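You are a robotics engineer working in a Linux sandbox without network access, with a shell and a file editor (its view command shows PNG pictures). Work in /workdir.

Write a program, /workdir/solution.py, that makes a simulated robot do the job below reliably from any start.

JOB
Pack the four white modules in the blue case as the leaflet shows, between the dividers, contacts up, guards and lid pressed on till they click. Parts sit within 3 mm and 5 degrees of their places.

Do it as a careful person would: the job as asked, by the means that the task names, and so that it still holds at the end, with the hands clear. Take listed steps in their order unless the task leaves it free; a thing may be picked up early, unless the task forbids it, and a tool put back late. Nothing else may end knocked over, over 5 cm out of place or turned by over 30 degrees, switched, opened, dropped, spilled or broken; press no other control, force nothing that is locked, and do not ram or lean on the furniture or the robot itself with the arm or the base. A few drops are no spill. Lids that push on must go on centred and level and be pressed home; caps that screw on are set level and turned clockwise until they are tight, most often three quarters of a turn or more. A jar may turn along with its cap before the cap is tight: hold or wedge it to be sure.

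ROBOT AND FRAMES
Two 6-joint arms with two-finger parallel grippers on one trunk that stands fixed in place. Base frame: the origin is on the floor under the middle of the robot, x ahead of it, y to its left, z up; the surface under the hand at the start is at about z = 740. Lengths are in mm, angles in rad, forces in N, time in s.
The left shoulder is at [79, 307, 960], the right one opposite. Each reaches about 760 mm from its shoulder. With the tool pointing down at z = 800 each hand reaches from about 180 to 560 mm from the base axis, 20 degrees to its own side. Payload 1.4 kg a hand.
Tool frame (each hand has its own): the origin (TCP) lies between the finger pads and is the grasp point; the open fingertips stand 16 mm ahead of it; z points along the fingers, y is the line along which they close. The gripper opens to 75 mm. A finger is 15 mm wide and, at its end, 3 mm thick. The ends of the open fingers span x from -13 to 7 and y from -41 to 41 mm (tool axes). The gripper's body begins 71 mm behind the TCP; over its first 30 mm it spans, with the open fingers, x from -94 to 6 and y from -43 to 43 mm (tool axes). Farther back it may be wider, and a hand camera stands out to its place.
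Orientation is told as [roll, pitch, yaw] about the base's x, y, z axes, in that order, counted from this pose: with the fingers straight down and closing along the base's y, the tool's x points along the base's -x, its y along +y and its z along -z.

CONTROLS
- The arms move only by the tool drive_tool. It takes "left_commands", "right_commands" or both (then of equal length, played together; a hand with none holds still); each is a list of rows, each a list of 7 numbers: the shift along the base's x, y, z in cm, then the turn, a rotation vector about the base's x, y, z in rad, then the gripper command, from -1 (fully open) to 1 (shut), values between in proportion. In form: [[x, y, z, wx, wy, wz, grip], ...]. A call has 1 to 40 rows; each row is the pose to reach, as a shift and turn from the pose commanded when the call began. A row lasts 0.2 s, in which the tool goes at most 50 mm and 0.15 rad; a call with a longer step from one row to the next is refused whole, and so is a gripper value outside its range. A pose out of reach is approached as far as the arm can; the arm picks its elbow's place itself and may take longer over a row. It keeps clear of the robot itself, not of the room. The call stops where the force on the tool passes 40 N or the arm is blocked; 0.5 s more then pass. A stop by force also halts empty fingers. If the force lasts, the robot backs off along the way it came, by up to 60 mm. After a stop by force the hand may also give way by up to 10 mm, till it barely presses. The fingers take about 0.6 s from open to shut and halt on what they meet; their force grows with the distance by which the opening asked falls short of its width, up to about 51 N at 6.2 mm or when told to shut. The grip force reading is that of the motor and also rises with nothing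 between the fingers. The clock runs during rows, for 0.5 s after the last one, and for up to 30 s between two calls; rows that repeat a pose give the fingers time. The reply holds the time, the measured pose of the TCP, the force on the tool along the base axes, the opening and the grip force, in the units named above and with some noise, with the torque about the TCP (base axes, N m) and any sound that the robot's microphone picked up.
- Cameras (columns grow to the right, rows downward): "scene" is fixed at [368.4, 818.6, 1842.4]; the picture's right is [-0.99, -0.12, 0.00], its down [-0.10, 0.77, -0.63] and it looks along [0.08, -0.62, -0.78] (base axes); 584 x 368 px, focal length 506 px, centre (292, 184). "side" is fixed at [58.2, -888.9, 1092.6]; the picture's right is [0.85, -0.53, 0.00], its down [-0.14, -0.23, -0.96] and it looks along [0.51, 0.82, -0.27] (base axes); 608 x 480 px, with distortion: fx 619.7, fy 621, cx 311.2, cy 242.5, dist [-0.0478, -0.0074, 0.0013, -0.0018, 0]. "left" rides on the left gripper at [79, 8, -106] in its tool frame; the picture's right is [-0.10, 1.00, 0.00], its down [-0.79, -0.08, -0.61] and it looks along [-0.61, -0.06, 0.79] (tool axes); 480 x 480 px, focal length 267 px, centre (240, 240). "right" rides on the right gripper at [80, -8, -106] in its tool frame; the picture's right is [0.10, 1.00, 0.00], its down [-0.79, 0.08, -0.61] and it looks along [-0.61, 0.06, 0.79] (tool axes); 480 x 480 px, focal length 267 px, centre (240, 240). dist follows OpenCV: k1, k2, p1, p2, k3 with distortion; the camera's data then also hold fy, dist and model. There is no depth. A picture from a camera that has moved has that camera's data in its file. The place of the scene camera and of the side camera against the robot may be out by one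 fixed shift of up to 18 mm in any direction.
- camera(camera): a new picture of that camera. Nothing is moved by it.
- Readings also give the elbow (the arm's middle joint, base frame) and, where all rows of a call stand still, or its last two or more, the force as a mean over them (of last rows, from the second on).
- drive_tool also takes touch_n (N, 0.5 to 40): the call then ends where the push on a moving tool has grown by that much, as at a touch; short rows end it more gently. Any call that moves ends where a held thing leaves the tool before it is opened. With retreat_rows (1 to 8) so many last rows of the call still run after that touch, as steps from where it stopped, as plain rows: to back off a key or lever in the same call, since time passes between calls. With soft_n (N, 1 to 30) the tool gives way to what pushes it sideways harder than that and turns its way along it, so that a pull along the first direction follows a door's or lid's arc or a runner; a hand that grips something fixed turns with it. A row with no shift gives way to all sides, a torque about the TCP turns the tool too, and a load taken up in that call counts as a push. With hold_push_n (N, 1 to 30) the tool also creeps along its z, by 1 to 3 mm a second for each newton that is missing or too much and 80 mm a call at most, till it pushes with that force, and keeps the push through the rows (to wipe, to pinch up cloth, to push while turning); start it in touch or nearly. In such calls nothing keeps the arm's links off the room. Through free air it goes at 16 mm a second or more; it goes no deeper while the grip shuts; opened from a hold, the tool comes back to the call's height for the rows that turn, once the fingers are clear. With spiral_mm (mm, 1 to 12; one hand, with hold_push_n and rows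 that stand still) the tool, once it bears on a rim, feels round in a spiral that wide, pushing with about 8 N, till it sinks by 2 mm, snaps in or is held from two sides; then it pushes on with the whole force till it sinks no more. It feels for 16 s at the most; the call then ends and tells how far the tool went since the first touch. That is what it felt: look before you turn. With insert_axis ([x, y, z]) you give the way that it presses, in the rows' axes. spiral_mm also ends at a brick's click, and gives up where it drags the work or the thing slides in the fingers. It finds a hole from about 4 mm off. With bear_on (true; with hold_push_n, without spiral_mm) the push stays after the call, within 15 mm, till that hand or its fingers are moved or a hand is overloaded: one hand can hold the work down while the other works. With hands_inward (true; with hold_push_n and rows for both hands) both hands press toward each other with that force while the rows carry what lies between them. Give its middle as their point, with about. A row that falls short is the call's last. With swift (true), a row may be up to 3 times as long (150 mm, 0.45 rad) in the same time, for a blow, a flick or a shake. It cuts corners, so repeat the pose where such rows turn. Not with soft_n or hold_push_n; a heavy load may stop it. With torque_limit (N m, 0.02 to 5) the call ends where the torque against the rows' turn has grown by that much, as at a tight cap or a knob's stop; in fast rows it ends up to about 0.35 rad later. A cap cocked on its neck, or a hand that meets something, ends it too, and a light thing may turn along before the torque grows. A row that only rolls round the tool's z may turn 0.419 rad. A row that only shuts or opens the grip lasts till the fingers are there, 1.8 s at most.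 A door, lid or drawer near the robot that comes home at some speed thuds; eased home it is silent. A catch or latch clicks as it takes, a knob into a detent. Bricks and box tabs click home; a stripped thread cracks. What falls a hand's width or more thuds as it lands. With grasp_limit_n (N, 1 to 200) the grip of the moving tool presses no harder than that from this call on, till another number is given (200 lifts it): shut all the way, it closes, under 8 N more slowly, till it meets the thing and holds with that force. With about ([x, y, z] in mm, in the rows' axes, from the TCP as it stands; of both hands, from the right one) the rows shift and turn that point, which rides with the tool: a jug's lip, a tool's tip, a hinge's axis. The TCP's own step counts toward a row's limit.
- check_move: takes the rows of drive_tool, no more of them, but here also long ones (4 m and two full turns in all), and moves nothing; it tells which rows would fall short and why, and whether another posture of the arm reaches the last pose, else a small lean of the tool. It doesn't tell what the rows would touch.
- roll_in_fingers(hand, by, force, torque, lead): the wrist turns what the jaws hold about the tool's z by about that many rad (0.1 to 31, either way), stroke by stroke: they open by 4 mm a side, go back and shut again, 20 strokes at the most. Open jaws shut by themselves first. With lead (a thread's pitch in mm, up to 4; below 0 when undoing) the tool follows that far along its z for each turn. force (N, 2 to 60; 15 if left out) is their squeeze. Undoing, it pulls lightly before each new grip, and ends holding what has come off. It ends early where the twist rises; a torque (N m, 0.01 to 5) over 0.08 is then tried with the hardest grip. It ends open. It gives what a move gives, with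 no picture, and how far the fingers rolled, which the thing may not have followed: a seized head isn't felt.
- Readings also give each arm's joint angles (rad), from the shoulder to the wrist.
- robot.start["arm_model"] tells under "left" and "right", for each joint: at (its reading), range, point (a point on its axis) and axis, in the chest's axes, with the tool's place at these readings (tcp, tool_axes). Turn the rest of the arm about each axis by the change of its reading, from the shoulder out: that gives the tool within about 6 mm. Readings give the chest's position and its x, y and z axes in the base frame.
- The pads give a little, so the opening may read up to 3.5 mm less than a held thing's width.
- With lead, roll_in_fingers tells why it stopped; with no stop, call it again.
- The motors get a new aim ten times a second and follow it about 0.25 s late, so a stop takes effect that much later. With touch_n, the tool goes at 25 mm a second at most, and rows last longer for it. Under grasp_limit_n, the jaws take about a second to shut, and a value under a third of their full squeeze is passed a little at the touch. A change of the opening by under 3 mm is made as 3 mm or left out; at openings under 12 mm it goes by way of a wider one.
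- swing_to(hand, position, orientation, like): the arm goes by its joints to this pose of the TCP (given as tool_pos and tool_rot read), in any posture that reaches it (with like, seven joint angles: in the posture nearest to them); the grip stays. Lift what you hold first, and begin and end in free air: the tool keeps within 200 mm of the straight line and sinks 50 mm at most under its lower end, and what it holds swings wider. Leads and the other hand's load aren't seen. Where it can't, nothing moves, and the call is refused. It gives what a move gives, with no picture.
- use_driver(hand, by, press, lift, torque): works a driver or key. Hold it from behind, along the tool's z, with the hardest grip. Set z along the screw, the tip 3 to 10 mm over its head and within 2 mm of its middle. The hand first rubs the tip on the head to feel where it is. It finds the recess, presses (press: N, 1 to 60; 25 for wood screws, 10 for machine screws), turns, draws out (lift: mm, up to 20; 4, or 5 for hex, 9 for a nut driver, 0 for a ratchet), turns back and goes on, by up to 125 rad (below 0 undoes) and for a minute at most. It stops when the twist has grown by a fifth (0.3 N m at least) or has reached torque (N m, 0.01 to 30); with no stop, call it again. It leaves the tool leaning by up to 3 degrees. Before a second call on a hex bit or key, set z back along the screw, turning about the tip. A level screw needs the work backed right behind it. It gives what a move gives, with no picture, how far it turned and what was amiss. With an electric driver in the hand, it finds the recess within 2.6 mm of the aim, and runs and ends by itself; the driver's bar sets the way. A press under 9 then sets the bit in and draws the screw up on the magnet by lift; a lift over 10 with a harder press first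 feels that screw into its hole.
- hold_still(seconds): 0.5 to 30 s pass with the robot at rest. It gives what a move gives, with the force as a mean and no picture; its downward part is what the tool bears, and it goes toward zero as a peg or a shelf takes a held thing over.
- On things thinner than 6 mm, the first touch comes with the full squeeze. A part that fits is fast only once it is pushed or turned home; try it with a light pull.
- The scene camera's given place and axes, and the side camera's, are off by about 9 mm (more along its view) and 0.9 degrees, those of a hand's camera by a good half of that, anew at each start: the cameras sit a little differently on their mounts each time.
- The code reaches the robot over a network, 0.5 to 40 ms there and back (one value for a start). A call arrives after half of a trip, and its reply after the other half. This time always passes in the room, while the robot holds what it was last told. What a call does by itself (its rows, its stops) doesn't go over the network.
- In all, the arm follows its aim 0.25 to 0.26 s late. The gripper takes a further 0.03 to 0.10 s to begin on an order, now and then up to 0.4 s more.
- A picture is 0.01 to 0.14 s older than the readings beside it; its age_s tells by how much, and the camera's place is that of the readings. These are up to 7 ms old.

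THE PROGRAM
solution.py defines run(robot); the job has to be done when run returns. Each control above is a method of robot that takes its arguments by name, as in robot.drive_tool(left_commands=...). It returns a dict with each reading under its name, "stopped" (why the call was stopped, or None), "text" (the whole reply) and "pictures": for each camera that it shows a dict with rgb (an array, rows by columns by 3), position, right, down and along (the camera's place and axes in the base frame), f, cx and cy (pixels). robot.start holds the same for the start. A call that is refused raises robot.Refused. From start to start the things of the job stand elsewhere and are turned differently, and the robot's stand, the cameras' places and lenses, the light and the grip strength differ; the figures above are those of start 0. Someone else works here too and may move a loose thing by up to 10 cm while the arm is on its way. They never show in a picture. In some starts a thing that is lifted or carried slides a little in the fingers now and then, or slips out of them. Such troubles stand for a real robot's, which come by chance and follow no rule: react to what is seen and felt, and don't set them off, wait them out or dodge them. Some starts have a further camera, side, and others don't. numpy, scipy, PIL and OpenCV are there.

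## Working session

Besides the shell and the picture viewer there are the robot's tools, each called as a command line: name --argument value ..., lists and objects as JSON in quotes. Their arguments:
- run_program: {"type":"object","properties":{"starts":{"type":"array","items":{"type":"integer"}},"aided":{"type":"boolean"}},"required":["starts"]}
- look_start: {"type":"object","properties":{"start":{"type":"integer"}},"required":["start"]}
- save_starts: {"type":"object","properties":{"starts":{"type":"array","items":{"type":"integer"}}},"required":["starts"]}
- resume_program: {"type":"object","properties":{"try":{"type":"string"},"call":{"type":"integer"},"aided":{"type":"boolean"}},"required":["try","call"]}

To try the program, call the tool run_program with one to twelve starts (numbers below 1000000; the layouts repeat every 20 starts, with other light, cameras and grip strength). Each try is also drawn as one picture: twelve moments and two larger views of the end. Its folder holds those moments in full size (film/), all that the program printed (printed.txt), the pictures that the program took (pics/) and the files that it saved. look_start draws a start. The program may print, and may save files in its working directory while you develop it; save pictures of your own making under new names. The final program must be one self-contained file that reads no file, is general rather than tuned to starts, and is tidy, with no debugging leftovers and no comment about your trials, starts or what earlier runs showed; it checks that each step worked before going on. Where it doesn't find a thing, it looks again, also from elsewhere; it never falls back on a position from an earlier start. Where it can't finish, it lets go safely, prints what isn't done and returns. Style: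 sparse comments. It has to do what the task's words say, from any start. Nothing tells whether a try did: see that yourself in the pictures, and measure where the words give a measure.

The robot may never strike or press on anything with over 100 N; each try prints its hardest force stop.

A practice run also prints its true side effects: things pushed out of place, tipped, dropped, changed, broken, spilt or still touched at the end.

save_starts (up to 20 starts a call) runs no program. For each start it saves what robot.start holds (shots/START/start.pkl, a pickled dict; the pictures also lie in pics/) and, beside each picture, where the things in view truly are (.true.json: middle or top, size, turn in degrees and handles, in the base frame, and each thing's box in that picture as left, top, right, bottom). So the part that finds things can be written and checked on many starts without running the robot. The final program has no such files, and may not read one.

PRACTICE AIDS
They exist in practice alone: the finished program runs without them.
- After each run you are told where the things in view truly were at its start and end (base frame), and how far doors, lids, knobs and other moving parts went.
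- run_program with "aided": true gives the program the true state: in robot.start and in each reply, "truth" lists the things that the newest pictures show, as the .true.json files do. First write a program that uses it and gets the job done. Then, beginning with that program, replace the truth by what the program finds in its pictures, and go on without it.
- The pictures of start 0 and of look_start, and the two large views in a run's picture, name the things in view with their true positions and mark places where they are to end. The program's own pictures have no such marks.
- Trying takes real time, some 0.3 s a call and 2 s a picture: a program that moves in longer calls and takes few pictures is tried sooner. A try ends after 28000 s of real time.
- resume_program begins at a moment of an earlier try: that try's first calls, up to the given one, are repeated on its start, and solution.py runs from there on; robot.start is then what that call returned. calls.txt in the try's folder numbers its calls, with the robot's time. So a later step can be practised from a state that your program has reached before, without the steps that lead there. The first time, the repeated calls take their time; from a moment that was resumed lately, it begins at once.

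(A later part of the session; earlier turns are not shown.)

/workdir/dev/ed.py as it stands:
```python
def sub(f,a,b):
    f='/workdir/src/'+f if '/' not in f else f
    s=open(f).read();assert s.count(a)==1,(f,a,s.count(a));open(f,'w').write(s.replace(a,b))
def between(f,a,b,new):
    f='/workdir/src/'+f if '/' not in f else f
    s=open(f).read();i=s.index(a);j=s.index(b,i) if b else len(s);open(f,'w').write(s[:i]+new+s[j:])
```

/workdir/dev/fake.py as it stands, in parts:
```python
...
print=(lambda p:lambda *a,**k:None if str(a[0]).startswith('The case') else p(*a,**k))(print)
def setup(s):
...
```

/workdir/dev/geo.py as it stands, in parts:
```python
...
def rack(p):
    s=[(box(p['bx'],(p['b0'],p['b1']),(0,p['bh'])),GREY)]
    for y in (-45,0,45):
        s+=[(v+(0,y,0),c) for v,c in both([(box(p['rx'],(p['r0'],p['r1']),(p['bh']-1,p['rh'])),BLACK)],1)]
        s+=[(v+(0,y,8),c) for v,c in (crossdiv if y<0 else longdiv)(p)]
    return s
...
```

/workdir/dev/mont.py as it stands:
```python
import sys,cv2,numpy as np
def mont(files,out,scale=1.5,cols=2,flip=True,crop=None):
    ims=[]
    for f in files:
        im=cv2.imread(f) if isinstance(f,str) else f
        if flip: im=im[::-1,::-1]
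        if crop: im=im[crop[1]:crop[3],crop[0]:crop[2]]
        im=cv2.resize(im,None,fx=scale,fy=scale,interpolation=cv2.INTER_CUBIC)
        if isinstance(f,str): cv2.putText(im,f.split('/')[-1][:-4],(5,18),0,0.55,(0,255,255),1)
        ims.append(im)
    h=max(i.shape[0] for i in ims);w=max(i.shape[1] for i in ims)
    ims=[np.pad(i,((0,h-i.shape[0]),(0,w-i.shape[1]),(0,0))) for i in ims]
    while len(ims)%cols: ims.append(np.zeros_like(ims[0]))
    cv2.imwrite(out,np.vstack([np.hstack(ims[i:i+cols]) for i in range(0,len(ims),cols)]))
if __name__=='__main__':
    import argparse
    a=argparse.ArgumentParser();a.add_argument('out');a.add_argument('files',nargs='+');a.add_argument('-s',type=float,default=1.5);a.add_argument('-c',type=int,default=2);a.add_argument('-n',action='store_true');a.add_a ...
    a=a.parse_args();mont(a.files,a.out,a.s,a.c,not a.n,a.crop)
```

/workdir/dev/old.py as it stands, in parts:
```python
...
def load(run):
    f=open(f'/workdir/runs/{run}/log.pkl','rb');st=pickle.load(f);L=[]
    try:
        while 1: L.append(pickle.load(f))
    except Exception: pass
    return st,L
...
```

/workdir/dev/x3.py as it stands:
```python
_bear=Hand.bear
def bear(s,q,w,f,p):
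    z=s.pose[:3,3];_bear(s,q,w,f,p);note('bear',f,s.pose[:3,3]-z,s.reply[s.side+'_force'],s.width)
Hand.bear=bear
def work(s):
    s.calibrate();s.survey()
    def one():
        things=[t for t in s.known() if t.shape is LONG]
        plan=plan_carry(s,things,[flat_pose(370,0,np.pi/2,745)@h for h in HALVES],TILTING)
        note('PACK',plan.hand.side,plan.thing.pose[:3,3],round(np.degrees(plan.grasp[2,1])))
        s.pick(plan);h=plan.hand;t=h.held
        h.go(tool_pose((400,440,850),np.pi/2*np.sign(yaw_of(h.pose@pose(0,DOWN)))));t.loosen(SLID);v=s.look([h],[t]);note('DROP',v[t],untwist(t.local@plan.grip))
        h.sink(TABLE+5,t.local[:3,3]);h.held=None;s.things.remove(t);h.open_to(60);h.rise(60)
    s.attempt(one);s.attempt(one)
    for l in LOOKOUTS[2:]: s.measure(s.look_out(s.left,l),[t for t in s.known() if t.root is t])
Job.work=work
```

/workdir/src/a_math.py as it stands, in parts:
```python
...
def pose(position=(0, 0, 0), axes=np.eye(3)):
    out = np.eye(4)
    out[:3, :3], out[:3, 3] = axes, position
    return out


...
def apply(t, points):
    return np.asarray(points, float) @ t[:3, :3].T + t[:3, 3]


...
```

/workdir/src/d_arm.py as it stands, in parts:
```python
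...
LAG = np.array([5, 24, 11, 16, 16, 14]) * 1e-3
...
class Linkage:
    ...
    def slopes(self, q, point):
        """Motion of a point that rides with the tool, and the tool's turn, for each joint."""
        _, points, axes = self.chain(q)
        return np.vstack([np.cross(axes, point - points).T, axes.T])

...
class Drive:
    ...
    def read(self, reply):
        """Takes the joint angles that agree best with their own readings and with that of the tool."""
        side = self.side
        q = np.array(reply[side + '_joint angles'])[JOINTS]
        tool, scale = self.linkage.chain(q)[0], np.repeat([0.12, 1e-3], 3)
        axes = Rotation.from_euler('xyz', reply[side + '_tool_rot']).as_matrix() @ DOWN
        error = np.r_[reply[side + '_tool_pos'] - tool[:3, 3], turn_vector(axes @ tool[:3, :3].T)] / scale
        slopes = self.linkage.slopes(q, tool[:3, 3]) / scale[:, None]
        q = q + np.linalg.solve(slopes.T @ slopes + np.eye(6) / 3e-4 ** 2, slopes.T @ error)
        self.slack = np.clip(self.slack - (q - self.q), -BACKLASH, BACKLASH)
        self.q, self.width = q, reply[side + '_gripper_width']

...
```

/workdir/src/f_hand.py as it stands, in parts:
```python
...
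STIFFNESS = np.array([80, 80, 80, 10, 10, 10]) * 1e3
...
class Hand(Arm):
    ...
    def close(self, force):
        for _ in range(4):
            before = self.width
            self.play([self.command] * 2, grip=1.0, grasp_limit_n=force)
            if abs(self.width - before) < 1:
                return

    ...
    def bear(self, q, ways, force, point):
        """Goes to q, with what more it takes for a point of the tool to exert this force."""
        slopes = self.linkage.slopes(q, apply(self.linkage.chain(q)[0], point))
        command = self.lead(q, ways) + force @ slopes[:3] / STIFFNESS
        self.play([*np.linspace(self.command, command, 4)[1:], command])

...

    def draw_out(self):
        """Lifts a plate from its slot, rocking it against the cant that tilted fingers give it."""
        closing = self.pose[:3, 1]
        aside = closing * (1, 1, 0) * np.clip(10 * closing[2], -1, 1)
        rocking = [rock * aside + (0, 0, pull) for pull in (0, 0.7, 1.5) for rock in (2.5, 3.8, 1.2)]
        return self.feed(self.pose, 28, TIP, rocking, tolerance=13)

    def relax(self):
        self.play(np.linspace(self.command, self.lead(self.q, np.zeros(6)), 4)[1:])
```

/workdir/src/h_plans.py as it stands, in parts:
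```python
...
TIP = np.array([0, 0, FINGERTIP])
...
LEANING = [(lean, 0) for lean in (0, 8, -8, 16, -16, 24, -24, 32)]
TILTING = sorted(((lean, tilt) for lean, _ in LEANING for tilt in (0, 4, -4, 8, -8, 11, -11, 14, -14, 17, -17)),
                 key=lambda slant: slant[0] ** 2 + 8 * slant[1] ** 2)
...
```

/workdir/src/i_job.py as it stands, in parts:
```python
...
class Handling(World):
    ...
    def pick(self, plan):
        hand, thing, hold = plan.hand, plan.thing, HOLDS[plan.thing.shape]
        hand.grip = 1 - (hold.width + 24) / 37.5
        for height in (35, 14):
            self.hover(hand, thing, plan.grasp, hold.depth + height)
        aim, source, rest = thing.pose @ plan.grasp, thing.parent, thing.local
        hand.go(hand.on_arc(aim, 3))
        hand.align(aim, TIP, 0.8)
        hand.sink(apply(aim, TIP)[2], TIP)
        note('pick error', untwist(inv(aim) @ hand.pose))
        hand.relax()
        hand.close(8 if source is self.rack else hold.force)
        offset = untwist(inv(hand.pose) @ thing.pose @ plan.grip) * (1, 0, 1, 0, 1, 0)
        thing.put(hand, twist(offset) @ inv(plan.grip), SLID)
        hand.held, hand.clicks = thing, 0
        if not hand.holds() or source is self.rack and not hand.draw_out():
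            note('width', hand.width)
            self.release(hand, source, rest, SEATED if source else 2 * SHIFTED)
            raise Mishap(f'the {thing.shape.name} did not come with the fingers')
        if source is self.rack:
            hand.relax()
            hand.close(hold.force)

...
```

```bash
cd /workdir; cat src/c_vision.py
```

```text
# Mean and spread of each colour as log(R/G), log(B/G) and log brightness against the bench.
PALETTE = np.array([
    [-0.66, -0.30, -0.1, 0.22, 0.13, 0.6], [-0.75, 0.62, -0.5, 0.35, 0.22, 0.7], [1.55, 0.0, -0.2, 0.5, 0.25, 0.6],
    [0.12, -1.3, 0.3, 0.15, 0.5, 0.5], [-0.02, -0.04, 0.6, 0.12, 0.12, 0.4], [-0.03, 0.0, 0.1, 0.13, 0.13, 0.45],
    [0.0, 0.0, -0.9, 0.15, 0.15, 0.5], [0.22, -0.65, -0.2, 0.17, 0.35, 0.6], [0.0, 0.0, -0.7, 0.15, 0.15, 0.5]])


def chroma(rgb):
    log = np.log(np.maximum(rgb, 0) + 8.0)
    return np.stack([log[..., 0] - log[..., 1], log[..., 2] - log[..., 1], np.log(np.maximum(rgb.mean(-1), 0) + 8.0)], -1)


class View:
    """One picture, with its lens and its colour balance, taken from the given pose."""

    def __init__(self, picture, camera):
        self.rgb, self.camera = picture['rgb'].astype(np.float32), camera
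        self.f, self.middle = picture['f'], np.array([picture['cx'], picture['cy']]) - 0.5
        c = chroma(self.rgb[::4, ::4]).reshape(-1, 3)
        bench = c[(c[:, 0] < -0.3) & (c[:, 1] < -0.1) & (c[:, 1] > -0.7)]
        self.cast = np.array([0, 0, 4.6])
        if len(bench) > 50:
            self.cast = np.r_[np.median(bench[:, :2], 0) - PALETTE[GREEN, :2], np.percentile(bench[:, 2], 70)]

    def project(self, points):
        return self.middle + self.f * points[..., :2] / np.maximum(points[..., 2:], 1.0)

    def rays(self, pixels):
        return np.concatenate([(pixels - self.middle) / self.f, np.ones_like(pixels[..., :1])], -1)

    def ground(self, pixels, z=TABLE):
        rays = self.rays(pixels) @ self.camera[:3, :3].T
        return self.camera[:3, 3] + rays * (z - self.camera[2, 3]) / np.minimum(rays[..., 2:], -0.05)

    def sample(self, pixels):
        p = pixels.astype(np.float32)
        return cv2.remap(self.rgb, p[..., 0], p[..., 1], cv2.INTER_CUBIC, borderMode=cv2.BORDER_REPLICATE)

    def inside(self, pixels, margin=4):
        return ((pixels > margin) & (pixels < np.array(self.rgb.shape[1::-1]) - 1 - margin)).all(-1)

    def likeness(self, rgb, colour):
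        spec = PALETTE[colour]
        z = (chroma(rgb) - self.cast - spec[..., :3]) / spec[..., 3:]
        return 1 / (1 + ((z * z).sum(-1) / 6) ** 3)

    def cover(self, scene):
        """Pixels that the shapes of a scene take up."""
        mask = np.zeros(self.rgb.shape[:2], np.uint8)
        for shape, t in scene:
            for corners, _ in shape.solids:
                points = apply(t, corners)
                if points[:, 2].min() > 5:
                    cv2.fillConvexPoly(mask, cv2.convexHull(self.project(points).round().astype(np.int32)), 1)
        return cv2.dilate(mask, np.ones((5, 5), np.uint8)) > 0


def trace(scene, rays):
    """Nearest surface along camera rays; scene holds (shape, pose in the camera's frame)."""
    depth, colour, normal = np.full(len(rays), np.inf), np.full(len(rays), GREEN), np.zeros((len(rays), 3))
    for shape, t in scene:
        d, c, n = shape.cast(-t[:3, :3].T @ t[:3, 3], rays @ t[:3, :3])
        hit = d < depth
        depth[hit], colour[hit], normal[hit] = d[hit], c[hit], n[hit] @ t[:3, :3].T
    return depth, colour, normal


class Edges:
    """The edge points of one shape that a view should show, and what lies on either side of them."""

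    def __init__(self, view, shape, t, others):
        points, tangents = apply(t, shape.points), shape.tangents @ t[:3, :3].T
        pixels = view.project(points)
        along = view.project(points + tangents) - pixels
        stretch = norm(along, axis=1) + 1e-9
        keep = np.flatnonzero(view.inside(pixels) & (points[:, 2] > 20) & (stretch > 0.2 * view.f / points[:, 2]))
        scene = [(shape, t), *others]
        keep = keep[trace(scene, view.rays(pixels[keep]))[0] > points[keep, 2] - 0.3]
        along = along[keep] / stretch[keep, None]
        across = along[:, ::-1] * (1, -1)
        _, colours, normals = trace(scene, view.rays(np.vstack([pixels[keep] + s * across for s in (-2.5, -0.3, 0.3, 2.5)])))
        (far_a, a, b, far_b), (fn_a, n_a, n_b, fn_b) = colours.reshape(4, -1), normals.reshape(4, -1, 3)
        up = view.camera[2, :3]
        shade = (n_b - n_a) @ up
        crease = (a == b) & (np.abs(shade) > 0.6) & (np.abs((fn_a - n_a) @ up) < 0.1) & (np.abs((fn_b - n_b) @ up) < 0.1)
        good = ((a != b) | crease) & (a == far_a) & (b == far_b)
        good &= ~np.isin(a, (HAND, BROWN)) & ~np.isin(b, (HAND, BROWN))
        good &= np.isin(np.arange(len(keep)), np.unique(pixels[keep] // 1.5, axis=0, return_index=True)[1])
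        self.view, self.points = view, shape.points[keep[good]]
        self.along, self.across, self.sides = along[good], across[good], (a[good], b[good])
        self.shade = np.where(crease, np.sign(shade), 0)[good]

    def measure(self, t, reach):
        """Finds each edge within reach pixels of where the pose puts it, and tells which are not in deep shade."""
        view = self.view
        pixels = view.project(apply(t, self.points))
        if not len(pixels):
            return pixels, np.zeros(0), np.zeros(0, bool)
        steps = np.arange(-reach - 3, reach + 3.1, 0.5)
        line = pixels[:, None] + steps[:, None] * self.across[:, None]
        rgb = sum(view.sample(line + s * self.along[:, None]) for s in (-1, 0, 1)) / 3
        before, after = (rgb[:, 1:-11] + rgb[:, 2:-10]) / 2, (rgb[:, 10:-2] + rgb[:, 11:-1]) / 2
        slope = norm(rgb[:, 2:] - rgb[:, :-2], axis=2)
        left, peak, right = slope[:, 4:-6], slope[:, 5:-5], slope[:, 6:-4]
        step = after - before
        score = view.likeness(before, self.sides[0][:, None]) * view.likeness(after, self.sides[1][:, None])
        score *= np.clip(norm(step, axis=2) / np.where(self.shade, 25, 40)[:, None] - 0.3, 0, 1)
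        score *= (peak >= left) & (peak > right) & (step.sum(2) * self.shade[:, None] >= 0)
        place = steps[6:-6] + 0.25 * (right - left) / np.maximum(2 * peak - left - right, 1e-6)
        best = (score * np.sqrt(peak) * np.exp(-0.5 * (steps[6:-6] / reach) ** 2)).argmax(1)
        rows = np.arange(len(best))
        weight = score[rows, best] * np.where(self.shade, 0.4, 1.0)
        lit = np.log(rgb.mean(2).max(1) + 8) > view.cast[2] - 0.45
        return pixels + np.clip(place[rows, best], -99, 99)[:, None] * self.across, weight * (weight > 0.08), lit

    def residuals(self, t, found):
        """Offsets from the found edges, and their slopes for a twist in the shape's frame."""
        points = apply(t, self.points)
        offset = ((self.view.project(points) - found) * self.across).sum(1)
        z = np.maximum(points[:, 2:], 1.0)
        g = np.c_[self.across, -(self.across * points[:, :2] / z).sum(1)] * self.view.f / z @ t[:3, :3]
        return offset, np.c_[g, np.cross(self.points, g)]


class Fit:
    """Pose of a shape in the camera's frame, and what its edges tell about that pose."""

    def __init__(self, shape, guess):
        self.shape, self.pose = shape, guess

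    def search(self, view, others, reach):
        self.edges = Edges(view, self.shape, self.pose, others)
        self.found, self.weight, self.lit = self.edges.measure(self.pose, reach)

    def weigh(self, scale):
        offset, slopes = self.edges.residuals(self.pose, self.found)
        w = self.weight / (1 + (offset / scale) ** 2) ** 2 / max(scale, 0.8) ** 2
        self.information, self.pull = slopes.T * w @ slopes, -slopes.T @ (w * offset)
        hit, outline = (self.weight > 0) & (np.abs(offset) < 1.0), self.edges.shade == 0
        self.hits, self.expected = (hit & outline).sum(), ((hit | self.lit) & outline).sum()


def share(fits):
    return sum(fit.hits for fit in fits) / max(sum(fit.expected for fit in fits), 1)


def fit_together(view, items, doubt, others):
    """Fits (shape, guess) pairs from coarse to fine; doubt is their joint covariance (mm, rad; each shape's axes)."""
    fits, prior, reaches = [Fit(*item) for item in items], np.linalg.inv(doubt), []
    for fit, variance in zip(fits, np.diag(doubt).reshape(-1, 6)):
        spread = np.sqrt(variance[:3].max() + variance[3:].max() * fit.shape.radius ** 2 / 2)
        reaches.append(np.clip(2 * spread * view.f / max(apply(fit.pose, fit.shape.centre)[2], 80), 4, 28))
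    stages = np.geomspace(reaches, 2, int(np.log2(max(reaches))) + 1).round()
    for stage in [*stages, stages[-1]]:
        for fit, reach in zip(fits, stage):
            fit.search(view, others + [(other.shape, other.pose) for other in fits if other is not fit], reach)
        for scales in np.geomspace(stage, stage / 4, 5):
            for fit, scale in zip(fits, scales):
                fit.weigh(scale)
            moved = np.concatenate([untwist(inv(guess) @ fit.pose) for fit, (_, guess) in zip(fits, items)])
            steps = np.linalg.solve(block_diag(*(fit.information for fit in fits)) + prior,
                                    np.concatenate([fit.pull for fit in fits]) - prior @ moved)
            for fit, step in zip(fits, steps.reshape(-1, 6)):
                fit.pose = fit.pose @ twist(step)
    for fit in fits:
        fit.weigh(0.5)
    return fits


class Finder:
    """Finds a shape by its colours among the pixels that nothing known accounts for."""

    def __init__(self, view, shape, rests, known):
        self.view, self.shape, self.rests = view, shape, rests
        self.main, self.period = (YELLOW, 2 * np.pi) if shape.name == RACK.name else (shape.colours[0], np.pi)
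        self.maps = {c: (view.likeness(view.rgb, c) - 0.5) * ~view.cover(known) for c in {*shape.colours, GREEN}}
        spots = view.ground(np.moveaxis(np.indices(view.rgb.shape[:2])[::-1], 0, -1).astype(float), TABLE + 25)
        self.open = (self.maps[self.main] > 0.1) & (np.abs(spots[..., :2] - (480, -170)) < (340, 680)).all(-1)

    def match(self, t, window):
        """Slides the shape, as it would look at this pose, over a window (left, top, right, bottom)."""
        view, local = self.view, inv(self.view.camera) @ t
        outline = view.project(apply(local, self.shape.box))
        step = int(np.clip(np.ptp(outline, axis=0).max() // 55, 1, 12))
        low, high = (np.floor(f(outline, axis=0) / step).astype(int) + pad for f, pad in ((np.min, -4), (np.max, 5)))
        if (high - low).max() > 150:
            return -1.0, t
        grid = np.stack(np.meshgrid(*map(np.arange, low, high)), -1) * float(step)
        colour = trace([(self.shape, local)], view.rays(grid.reshape(-1, 2)))[1].reshape(grid.shape[:2])
        body = colour != GREEN
        band = (cv2.dilate(body.astype(np.uint8), np.ones((7, 7), np.uint8)) > 0) & ~body
        middle = view.project(apply(local, self.shape.centre))
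        first, last = (np.round((np.array(w) - middle) / step).astype(int) for w in (window[:2], window[2:]))
        area = np.stack(np.meshgrid(*map(np.arange, low + first, high + last)), -1).astype(np.float32) * step
        parts = [(c, colour == c, np.sqrt((colour == c).sum() / body.sum())) for c in np.unique(colour[body])]
        parts = [(c, part, weight / sum(p[2] for p in parts)) for c, part, weight in parts]
        score = sum(weight * cv2.matchTemplate(cv2.remap(self.maps[c].astype(np.float32), area, None, cv2.INTER_NEAREST),
                                               (part / part.sum()).astype(np.float32), cv2.TM_CCORR)
                    for c, part, weight in parts + [(self.main, band, -0.5), (GREEN, band, 0.3)])
        _, best, _, place = cv2.minMaxLoc(score)
        centre = apply(t, self.shape.centre)
        return best, pose(view.ground(middle + (first + place) * step, centre[2]) - centre) @ t

    def around(self, t, pixels):
        middle = self.view.project(apply(inv(self.view.camera) @ t, self.shape.centre))
        return *(middle - pixels), *(middle + pixels)

    def guesses(self):
        """Yields likely poses, the largest patches of colour first."""
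        view, period = self.view, self.period
        for _ in range(8):
            patches = cv2.morphologyEx(self.open.astype(np.uint8), cv2.MORPH_OPEN, np.ones((3, 3), np.uint8))
            count, labels, stats, middles = cv2.connectedComponentsWithStats(patches)
            if count < 2 or stats[1:, 4].max() < 80:
                return
            k = 1 + stats[1:, 4].argmax()
            window = *(stats[k, :2] - 12), *(stats[k, :2] + stats[k, 2:4] + 12)
            matches = []
            for rest in self.rests:
                x, y, _ = view.ground(middles[k], TABLE + apply(rest, self.shape.centre)[2])
                matches += [self.match(flat_pose(x, y, yaw) @ rest, window) for yaw in np.arange(0, period, np.pi / 14)]
            matches = sorted(matches, key=lambda m: -m[0])[:3]
            for turns in ((-0.15, 0, 0.15), (-0.06, 0, 0.06)):
                trials = [pose(t[:3, 3], turn((0, 0, yaw)) @ t[:3, :3]) for _, t in matches for yaw in turns]
                matches = [max((self.match(t, self.around(t, 12)) for t in trials), key=lambda m: m[0])]
            score, t = matches[0]
            taken = view.cover([(self.shape, inv(view.camera) @ t)])
            self.open &= ~taken if score > 0.42 and (taken & (labels == k)).sum() > 50 else labels != k
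            if score > 0.42:
                yield t
                for colour_map in self.maps.values():
                    colour_map[taken] = 0


class TipFit:
    """Pose of the tool in its camera's frame, from the open fingertips as all the views show them."""

    def __init__(self, views, guess, opening):
        view, self.pose, self.found = views[0], guess, False
        tips, found = np.array([(6.3, way * (opening / 2 + 1.2), FINGERTIP) for way in (-1, 1)]), []
        for tip in tips:
            plane = tip + np.stack(np.meshgrid(0, np.arange(-22, 22, 0.25), np.arange(-36, 25, 0.25)), -1)[:, 0]
            pixels = view.project(apply(guess, plane))
            patches = [v.sample(pixels) for v in views]
            dark = np.all([v.likeness(rgb, HAND) > 0.3 for v, rgb in zip(views, patches)], axis=0)
            if not dark[:, 0].any():
                return
            for rgb in patches:
                dark &= rgb.mean(2) < 1.45 * np.percentile(rgb.mean(2)[:, :20][dark[:, :20]], 75) + 10
            labels = cv2.connectedComponents(dark.astype(np.uint8))[1]
            across, along = np.nonzero(labels == 1 + np.bincount(labels[:, 0], minlength=2)[1:].argmax())
            found.append(pixels[round(across[along > along.max() - 8].mean()), along.max()])
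        prior, step = np.diag(np.repeat([10, 0.01], 3) ** -2.0), np.zeros(6)
        for _ in range(5):
            self.pose = self.pose @ twist(step)
            pixels = [view.project(apply(self.pose @ twist(v), tips)).ravel() for v in np.eye(7, 6) * 1e-3]
            slopes, miss = (np.array(pixels[:6]) - pixels[6]).T / 1e-3, np.ravel(found) - pixels[6]
            self.information, self.pull = slopes.T @ slopes, slopes.T @ miss
            step = np.linalg.solve(self.information + prior, self.pull - prior @ untwist(inv(guess) @ self.pose))
        self.found = norm(miss) < 3 and norm(self.pose[:3, 3] - guess[:3, 3]) < 18
```

```bash
cd /workdir; cat runs/021_start58/notes.txt | cut -c1-200 | head -40; cat dev/tx.py; cat dev/cmd.py; cat dev/jl.py; cat dev/sh.py
```

```text
20   miss 20 l mo43/74 
24 PACK left [597.92 171.61 748.07] -8
33 pick error [-0.84  0.93  3.11 -0.01  0.   -0.  ]
37 bear [ 2.48 -0.04  0.  ] [1.06 0.39 5.78] [-1.40 -0.40 -3.70] 3.00
38 bear [ 3.77 -0.06  0.  ] [0.39 0.35 7.83] [-0.50 0.80 -2.90] 3.00
39 bear [ 3.77 -0.06  0.  ] [18.99 -3.05 22.53] [-0.20 -0.70 -1.30] 2.90
43 DROP True [ 0.82  0.2  -2.84  0.   -0.01 -0.  ]
53 PACK left [643.49 169.57 748.67] -17
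55   miss 55 l gu14/25 
60 pick error [ 0.3   0.12 -0.44  0.    0.    0.  ]
64 bear [ 2.39 -0.06  0.  ] [0.91 0.19 3.15] [-1.80 0.10 -5.30] 5.30
65 bear [ 3.64 -0.09  0.  ] [ 0.92 -0.1   6.96] [2.30 -1.00 -3.20] 5.30
66 STOPPED stopped in row 4 (left hand): the held thing left the tool; the commanded pose is now the measured one
66 MISHAP the left arm did not get to its aim
66 DROPPED long divider [657.22 167.54 773.3 ]
76   miss 76 l ra73/142 
134 MISHAP a long divider cannot be found
134 Traceback (most recent call last):
  File "solution.py", line 1675, in run
    try: _run(Rec(robot))
         ~~~~^^^^^^^^^^^^
  File "solution.py", line 1609, in run
    Job(robot).work()
    ~~~~~~~~~~~~~~~^^
  File "solution.py", line 1625, in work
    s.attempt(one);s.attempt(one)
                   ~~~~~~~~~^^^^^
  File "solution.py", line 1565, in attempt
    self.regain(thorough=count > 1)
    ~~~~~~~~~~~^^^^^^^^^^^^^^^^^^^^
  File "solution.py", line 1560, in regain
    self.survey()
    ~~~~~~~~~~~^^
  File "solution.py", line 1257, in survey
    raise Lost(f'a {self.missing()[0].shape.name} cannot be found')
<run_path>.Lost: a long divider cannot be found

134 real 274.89 cpu 48.25
# tx.py RUN call.. : texts and args
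exec(open('/workdir/dev/lib.py').read());exec(open('/workdir/dev/old.py').read())
st,L=load(sys.argv[1])
for c in map(int,sys.argv[2:]):
    n,k,e=L[c-1]
    print(c,n,{a:(len(v),np.round(v[-1],2).tolist()) if 'commands' in a else v for a,v in k.items()})
    print('   ',' | '.join(l for l in e['text'].split('\n') if not any(w in l for w in('chest','elbow','moment','finger_force')))[:900])
# cmd.py RUN a b : commanded joint offsets (command - measured before) per row, mrad
exec(open('/workdir/dev/lib.py').read());exec(open('/workdir/dev/old.py').read())
st,L=load(sys.argv[1]);a,b=int(sys.argv[2]),int(sys.argv[3])
class R: start=st
F=Filter();H={s:Arm(R,s,F) for s in('left','right')};f=lambda v:' '.join('%4.0f'%x for x in v)
C={}
for c,(n,k,e) in enumerate(L[:b],1):
    if n=='camera': continue
    side=k.get('hand') or list(k)[0].split('_')[0];h=H[side];q=h.q
    if n=='swing_to': C[side]=pose(k['position'],Rotation.from_euler('xyz',k['orientation']).as_matrix()@DOWN);rows=[C[side]]
    else:
        o=C[side];rows=[pose(o[:3,3]+10*np.array(r[:3]),turn(r[3:6])@o[:3,:3]) for r in k[side+'_commands']];C[side]=rows[-1]
    for x in H.values(): x.read(e)
    if c>=a: print(c,side[0],' | '.join(f((h.linkage.solve(r,-.3)-q)*1e3) for r in rows[-2:]),'=> dq',f((h.q-q)*1e3))
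# jl.py RUN a b : joint log from the raw record (no replay)
exec(open('/workdir/dev/lib.py').read());exec(open('/workdir/dev/old.py').read())
st,L=load(sys.argv[1]);a,b=int(sys.argv[2]),int(sys.argv[3])
class R: start=st
F=Filter();H={s:Arm(R,s,F) for s in('left','right')};f=lambda v:' '.join('%4.0f'%x for x in v)
for c,(n,k,e) in enumerate(L[:b],1):
    if n=='camera': continue
    else:
        h=H[k.get('hand') or list(k)[0].split('_')[0]];q=h.q;t=h.pose;w=str(len(list(k.values())[0]))
        for x in H.values(): x.read(e)
    if c>=a: print(c,h.side[0],w.ljust(3),'dq',f((h.q-q)*1e3),'| d',h.pose[:3,3]-t[:3,3],*(['F',np.array(e[h.side+'_force']).round(),h.width] if n!='camera' else []))
print('q',h.q.round(2))
# sh.py RUN call [call..] [-s scale] [-c x0 y0 x1 y1] [-n]: fits of the run's own code (or -n: present code) at these pictures
exec(open('/workdir/dev/lib.py').read());exec(open('/workdir/dev/old.py').read())
a=sys.argv[2:];sc=1.1;crop=None
if '-s' in a: i=a.index('-s');sc=float(a[i+1]);del a[i:i+2]
if '-c' in a: i=a.index('-c');crop=list(map(int,a[i+1:i+5]));del a[i:i+5]
ims=[]
for c in a:
    run=sys.argv[1]
    if ':' in c: run,c=c.split(':')
    J,v=world_at(run,int(c));J.case.known=J.case.sightings>0;F=[];_f=J.fit
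    J.fit=lambda *x:(F.append(_f(*x)),F[-1])[1]
    roots=[t for t in J.known() if t.root is t and norm(t.pose[:3,3]-v.camera[:3,3])<420]
    if roots: J.measure(v,roots)
    best=max(F,key=share) if F else []
    print(v.call,v.hand.side,label(best));ims.append(picture(v,best,str(v.call),sc,crop))
mont(ims,'/workdir/view/a.png',1,min(len(ims),3 if sc<=1.2 or crop else 2),False)
```

```bash
cd /workdir; grep -n "def draw_out" -A16 dev/src19/f_hand.py; grep -n "def pick" -A26 dev/src19/i_job.py; cat dev/fake.py
```

```text
71:    def pick(self, plan):
72-        hand, thing, hold = plan.hand, plan.thing, HOLDS[plan.thing.shape]
73-        hand.grip = 1 - (hold.width + 24) / 37.5
74-        for height in (35, 14):
75-            self.hover(hand, thing, plan.grasp, hold.depth + height)
76-        aim, source, rest = thing.pose @ plan.grasp, thing.parent, thing.local
77-        hand.go(hand.on_arc(aim, 3))
78-        hand.align(aim, TIP, 0.8)
79-        hand.sink(apply(aim, TIP)[2], TIP)
80-        note('pick error', untwist(inv(aim) @ hand.pose))
81-        hand.relax()
82-        hand.close(10 if source is self.rack else hold.force)
83-        offset = untwist(inv(hand.pose) @ thing.pose @ plan.grip) * (1, 0, 1, 0, 1, 0)
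84-        thing.put(hand, twist(offset) @ inv(plan.grip), SLID)
85-        hand.held = thing
86-        if not hand.holds() or source is self.rack and not hand.feed(hand.pose, 16, TIP, 18, aside=hand.pose[:2, 2]):
87-            note('width', hand.width)
88-            self.release(hand, source, rest, SEATED if source else 2 * SHIFTED)
89-            raise Mishap(f'the {thing.shape.name} did not come with the fingers')
90-        if source is self.rack:
91-            hand.relax()
92-            hand.close(hold.force)
93-
94-    def release(self, hand, parent, local, spread):
95-        thing, hand.held = hand.held, None
96-        thing.put(parent, local, spread)
97-        hand.relax()
# kinematic dry run of planner on true layouts (no vision)
exec(open('/workdir/dev/lib.py').read())
NAMES={'case':'transit case','lid':'case lid','module':'white module','guard':'contact guard','long divider':'long divider','cross divider':'cross divider'}
def note(*a):
    if a[0]=='down': return
    if a[0]=='MISHAP': raise AssertionError(a[1])
    if VERB and a[0].isupper(): print('  ',*[np.round(x,2).tolist() if isinstance(x,np.ndarray) else x.shape.name if isinstance(x,Thing) else [y.shape.name for y in x] if isinstance(x,list) else x for x in a])
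VERB='-v' in sys.argv
def follow(self,path,free=True,**o):
    for q in path:
        STAT['gap']=min(STAT['gap'],gap(self.balls(q),self.other.balls(self.other.q)))
    self.q=np.array(path[-1]);STAT['rows']+=len(path);return True
Hand.follow=follow;Hand.play=lambda s,*a,**k:True;Hand.align=lambda s,*a,**k:True;Hand.feed=lambda s,t,h,*a,**k:(setattr(s,"q",s.upward(s.solve(t,-.06),h)[-1]),True)[1]
def sink(s,h,p,force=3):
    if s.held and s.held.shape in(GUARD,MODULE) and h<TABLE: h=TABLE
    s.q=s.q+SHOULDER*(apply(s.pose,p)[2]-h)/s.lever(s.q);return True
Hand.sink=sink;Hand.holds=lambda s:True;Hand.reply=collections.defaultdict(int);Hand.anchor=lambda s:setattr(s,'adrift',False)
Hand.draw_out=lambda s:(s.rise(16),True)[1];Hand.push=lambda s,*a:setattr(s,'clicks',1)
Job.look=lambda s,*a,**k:collections.defaultdict(lambda:True);Job.snap=lambda s,h:None;Job.study=lambda s,*a:None;Job.survey=lambda s:None
for nm in('set_aside','drag','post_watcher'):
    def w(old,nm):
        def f(*a,**k): STAT[nm]=STAT.get(nm,0)+1;assert STAT[nm]<30;return old(*a,**k)
        return f
    setattr(Job,nm,w(getattr(Job,nm),nm))
_pc=plan_carry
def plan_carry(w,t,*a,**k):
    p=_pc(w,t,*a,**k)
    if p: r=p.grasp[:3,2];STAT['leans'].append('%s%s%d/%d'%(t[0].shape.name[0],p.hand.side[0].upper(),np.degrees(np.arcsin(abs(r[0])))+.5,np.degrees(np.arcsin(abs(r[1])))+.5))
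    return p
_pw=plan_watch
def plan_watch(*a):
    q=_pw(*a);STAT['blind']=STAT.get('blind',0)+(q is None);return q
print=(lambda p:lambda *a,**k:None if str(a[0]).startswith('The case') else p(*a,**k))(print)
def setup(s):
    class R: start=pickle.load(open(f'/workdir/shots/{s}/start.pkl','rb'))
    J=Job(R);L=layout(s)
    for t in J.things:
        if t.shape in(RACK,LONG,CROSS): continue
        u=[u for u in L if u['name']==NAMES[t.shape.name]]
        if not u: print('missing',t.shape.name);continue
        L.remove(u[0]);t.put(None,flat_pose(*u[0]['centre'][:2],np.radians(u[0]['yaw'])),SHIFTED)
    c=[u for u in L if u['name']=='cross divider'][0]['centre'];J.rack.put(None,flat_pose(c[0]+45,c[1],-np.pi/2),SHIFTED);J.front=c[0]-240;J.ends=[c[1]-840,c[1]+330]
    if '-r' in sys.argv:
        g=np.random.default_rng();W=pose((*g.normal(0,7,2),0),turn((0,0,g.normal(0,.02))))
        for t in J.things:
            if t.parent is None: t.local=W@t.local@flat_pose(*g.normal(0,2,2),g.normal(0,.02),0)
        J.front+=W[0,3]+g.normal(0,3)
    for h in J.hands: h.q=h.home;h.adrift=False
    J.calibrate=lambda:None
    return J
if __name__=='__main__':
  for s in [int(a) for a in sys.argv[1:] if a[0]!='-'] or range(20):
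    STAT=dict(gap=999,rows=0,leans=[]);J=setup(s);t0=time.time()
    try: J.work();r='ok'
    except (Mishap,AssertionError) as e: r=repr(e)
    print(s,r,'gap %.0f aside %d drag %d blind %d %.0fs'%(STAT['gap'],STAT.get('set_aside',0),STAT.get('drag',0),STAT.get('blind',0),time.time()-t0),' '.join(l for l in STAT['leans'] if not l.endswith('L0/0') and not l.endswith('R0/0')),flush=True)
```

```bash
cd /workdir; cat > dev/gf.py <<'E'
# grip force and width after closes
exec(open('/workdir/dev/lib.py').read());exec(open('/workdir/dev/old.py').read())
for run in sys.argv[1:]:
    st,L=load(run);out=[];last=None
    for c,(n,k,e) in enumerate(L,1):
        if n!='drive_tool': continue
        side=list(k)[0].split('_')[0]
        if 'grasp_limit_n' in k: last=c;lim=k['grasp_limit_n']
        if last and c-last<3 and lim<20: out.append('%d%s:%.1f/%.0f'%(c,'*' if c==last else '',e[side+'_gripper_width'],e[side+'_finger_force']))
    print(run,*out)
E
python3 dev/gf.py $(ls runs | grep -E '^(019|020|021)')
```

```text
019_start40 99*:3.3/12 100*:3.3/13 101:3.3/12 102:3.2/12 160*:3.9/13 161*:3.9/12 162:3.9/13 163:2.9/7 224*:2.8/12 225*:2.8/12 226:2.8/12 227:2.8/11
019_start43
019_start45 100*:3.2/13 101*:3.2/13 102:3.2/13 103:2.8/10 163*:6.0/12 164*:6.0/12 165:5.2/8 166:4.0/9 205*:2.8/13 206*:2.8/13 207:2.8/13 208:2.8/14
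019_start46 99*:2.6/14 100*:2.6/14 101:2.6/14 102:2.6/14
019_start47 120*:2.6/15 121*:2.6/14 122:2.6/14 123:2.6/15 183*:3.2/14 184*:3.2/14 185:3.2/14 186:2.6/11 232*:2.6/11 233*:2.6/11 234:2.6/12 235:2.6/11
019_start49 108*:2.4/25 109*:2.4/24 110:2.4/25 111:2.4/25 163*:3.3/8 164*:3.1/8 165:3.1/8 166:2.2/12 205*:2.7/13 206*:2.9/13 207:2.9/13 208:2.9/13
019_start51 160*:2.9/8 161*:2.9/8 162:2.9/8 163:2.9/7 206*:2.6/14 207*:2.6/14 208:2.6/14 209:2.6/14 286*:2.6/13 287*:2.6/13 288:2.6/13 289:2.6/14
019_start52
019_start53 79*:2.9/13 80*:2.9/13 81:2.9/13 82:2.9/13 131*:2.9/8 132*:2.9/9 133:2.9/9 134:2.9/8 180*:2.2/54 181*:2.6/14 182:2.6/14 183:2.6/13
019_start55
019_start57 99*:2.6/14 100*:2.6/14 101:2.6/15 102:2.6/14 152*:2.6/14 153*:2.6/14 154:2.6/14 155:2.6/14 209*:2.6/14 210*:2.6/14 211:2.6/14 212:2.6/14
019_start58 98*:2.7/26 99*:2.7/27 100:2.7/26 101:2.7/26 143*:4.9/12 144*:4.9/13 145:4.9/13 146:4.9/12
020_start1 93*:2.8/9 94*:2.8/8 95:2.8/8 96:2.8/8 123*:5.5/12 124*:5.6/10 125:5.6/10 126:5.3/9 148*:5.0/11 149*:5.0/11 150:5.0/10 151:5.0/10 176*:4.7/10 177*:4.7/11 178:4.7/11 179:4.7/11 202*:6.1/12 203*:6.1/10 204:6.2/11 205:6.0/9 225*:5.9/11 226*:5.9/11 227:5.9/12 228:5.9/12 250*:4.9/12 251*:4.9/12 252:4.9/12 253:4.7/9 318*:2.8/12 319*:2.8/12 320:2.8/11 321:2.8/12
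020_start16 92*:3.4/11 93*:3.4/11 94:3.4/11 95:3.4/10 121*:4.1/12 122*:4.3/12 123:4.3/11 124:4.3/11 146*:4.1/11 147*:4.1/11 148:4.1/11 149:4.1/11 171*:2.6/12 172*:2.9/12 173:2.9/10 174:2.6/11 195*:5.5/11 196*:5.5/11 197:5.5/9 198:4.3/4 214*:2.4/23 215*:2.4/23 216:2.4/23 217:2.4/23
020_start19 107*:3.5/17 108*:3.5/17 109:3.5/17 110:3.5/12 145*:2.6/12 146*:2.6/12 147:2.6/12 148:2.6/12
020_start34 98*:2.4/59 99*:2.7/9 100:2.7/9 101:2.7/9 117*:5.4/10 118*:5.4/9 119:5.4/9 120:5.4/9 144*:2.7/8 145*:2.7/9 146:2.7/8 147:2.7/9
020_start40 95*:3.4/10 96*:3.4/10 97:3.5/10 98:3.4/10 118*:4.3/12 119*:4.3/11 120:4.4/11 121:4.3/11 145*:3.4/12 146*:3.4/12 147:3.3/11 148:3.4/11 168*:3.4/11 169*:3.4/10 170:3.5/12 171:3.4/11 192*:2.6/27 193*:2.6/27 194:2.6/27 195:2.6/26 214*:5.2/11 215*:5.2/11 216:5.2/11 217:5.0/10
020_start45 103*:3.2/9 104*:3.2/8 105:3.2/9 106:3.2/8 125*:5.8/8 126*:5.8/8 127:5.0/5 128:4.4/5 204*:2.8/8 205*:2.8/8 206:2.8/9 207:2.8/8
020_start58 105*:3.2/8 106*:3.2/8 107:3.2/9 108:3.2/8 127*:3.4/54 128*:4.0/9 129:4.0/9 130:4.0/8 153*:3.0/8 154*:3.2/8 155:3.0/7 156:3.0/7
020_start8 114*:2.4/27 115*:2.4/27 116:2.4/28 117:2.4/28 139*:2.7/11 140*:2.7/11 141:2.7/11 142:2.7/11
021_start16 31*:2.9/26 32*:2.9/25 33:2.9/25 34:2.9/26 54*:3.1/12 55*:3.1/12 56:3.1/12 57:3.1/12 84*:6.2/38 85*:6.2/38 86:6.2/37 87:6.0/38 108*:6.7/12 109*:6.7/12 110:7.0/11 111:7.0/11
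021_start19 32*:3.2/12 33*:3.2/12 34:3.2/12 35:2.9/9 66*:5.5/11 67*:5.5/12 68:5.5/12 69:5.5/10
021_start40 33*:2.4/26 34*:2.4/26 35:2.4/25 36:2.4/26 60*:3.9/12 61*:3.9/12 62:3.9/9 63:2.9/4
021_start58 35*:3.4/8 36*:3.4/8 37:3.0/6 38:3.0/6 62*:5.3/7 63*:5.3/7 64:5.3/6 65:5.3/6
```

```bash
cd /workdir; cat dev/ed.py; cat > /tmp/e.py <<'E'
exec(open('/workdir/dev/ed.py').read())
between('f_hand.py','    def draw_out(self):','    def relax(self):','''    def draw_out(self):
        """Lifts a plate from its slot; a push sideways undoes the cant that tilted fingers give it."""
        closing, start, squeeze = self.pose[:3, 1], self.pose[2, 3], np.clip(self.squeeze, 9, 20)
        aside = closing * (1, 1, 0) * np.clip(10 * closing[2], -1, 1)
        for pull in (0.25, 0.35, 0.5):
            shares = [0.15, 0.3, 0.42, 0.55]
            while shares:
                before, force = self.pose[2, 3], squeeze * (shares[0] * aside + (0, 0, pull))
                turning = force @ self.linkage.slopes(self.q, apply(self.pose, TIP))[:3]
                self.bear(self.q, np.sign(turning) * (np.abs(turning) > 0.7 * LAG * STIFFNESS * 0.2), force, TIP)
                if self.pose[2, 3] > start + 16:
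                    return True
                if self.pose[2, 3] < before + 3:
                    shares.pop(0)
            self.relax()
        return False

''')
sub('d_arm.py',"self.q, self.width = q, reply[side + '_gripper_width']","self.q, self.width, self.squeeze = q, reply[side + '_gripper_width'], reply[side + '_finger_force']")
sub('i_job.py',"hand.close(8 if source","hand.close(12 if source")
E
python3 /tmp/e.py; sed -n '/def draw_out/,/def relax/p' src/f_hand.py; python3 - <<'E'
exec(open('/workdir/dev/fake.py').read().split("if __name__")[0])
for s in range(20):
    J=setup(s);print(s,J.rack.pose[:2,3].round(),end='; ')
E
```

```text
def sub(f,a,b):
    f='/workdir/src/'+f if '/' not in f else f
    s=open(f).read();assert s.count(a)==1,(f,a,s.count(a));open(f,'w').write(s.replace(a,b))
def between(f,a,b,new):
    f='/workdir/src/'+f if '/' not in f else f
    s=open(f).read();i=s.index(a);j=s.index(b,i) if b else len(s);open(f,'w').write(s[:i]+new+s[j:])
    def draw_out(self):
        """Lifts a plate from its slot; a push sideways undoes the cant that tilted fingers give it."""
        closing, start, squeeze = self.pose[:3, 1], self.pose[2, 3], np.clip(self.squeeze, 9, 20)
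        aside = closing * (1, 1, 0) * np.clip(10 * closing[2], -1, 1)
        for pull in (0.25, 0.35, 0.5):
            shares = [0.15, 0.3, 0.42, 0.55]
            while shares:
                before, force = self.pose[2, 3], squeeze * (shares[0] * aside + (0, 0, pull))
                turning = force @ self.linkage.slopes(self.q, apply(self.pose, TIP))[:3]
                self.bear(self.q, np.sign(turning) * (np.abs(turning) > 0.7 * LAG * STIFFNESS * 0.2), force, TIP)
                if self.pose[2, 3] > start + 16:
                    return True
                if self.pose[2, 3] < before + 3:
                    shares.pop(0)
            self.relax()
        return False

    def relax(self):
0 [595. 180.]; 1 [595. 180.]; 2 [595. 230.]; 3 [545. 130.]; 4 [595. 230.]; 5 [595. 130.]; 6 [495.  80.]; 7 [545. 130.]; 8 [595. 180.]; 9 [545.  30.]; 10 [545. 230.]; 11 [495. -20.]; 12 [595. 180.]; 13 [545. 230.]; 14 [595. 180.]; 15 [495. -20.]; 16 [595. 180.]; 17 [545. 130.]; 18 [595. 180.]; 19 [595. 180.]; 
```

```bash
cd /workdir; cat > /tmp/e.py <<'E'
exec(open('/workdir/dev/ed.py').read())
sub('f_hand.py',"(np.abs(turning) > 0.7 * LAG * STIFFNESS * 0.2)","(np.abs(turning) > 100)")
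sub('h_plans.py',"for tilt in (0, 4, -4, 8, -8, 11, -11, 14, -14, 17, -17)),","for tilt in range(-22, 23, 2)),")
E
python3 /tmp/e.py; time python3 dev/fake.py 0 2 5 16; python3 dev/build.py x3.py,rec.py; cat dev/build.py
```

```text
0 ok gap 17 aside 1 drag 2 blind 0 6s lL0/6 lL8/14 mR8/0 gL8/0 gL16/0
2 ok gap 14 aside 2 drag 2 blind 0 7s lL0/4 lL0/14 mR8/0 gL8/0
5 ok gap 14 aside 2 drag 2 blind 0 7s gL8/0 gL16/2 lL0/8 lL0/18 mR8/0 gL8/0 gL16/0
16 ok gap 14 aside 2 drag 2 blind 0 7s lL0/6 lL8/14 mR8/0 gL8/0
import sys,glob
parts=[open(f).read().strip('\n') for f in sorted(glob.glob('/workdir/src/*.py')) if len(sys.argv)<3 or f.split('/')[-1][0] in sys.argv[2]]
if len(sys.argv)>1 and sys.argv[1]!='-': parts+=[open(f'/workdir/dev/{n}').read() for n in sys.argv[1].split(',')]
open('/workdir/solution.py','w').write('\n\n\n'.join(parts).rstrip('\n')+'\n')
real	0m26.720s
user	0m26.020s
sys	0m0.469s
```

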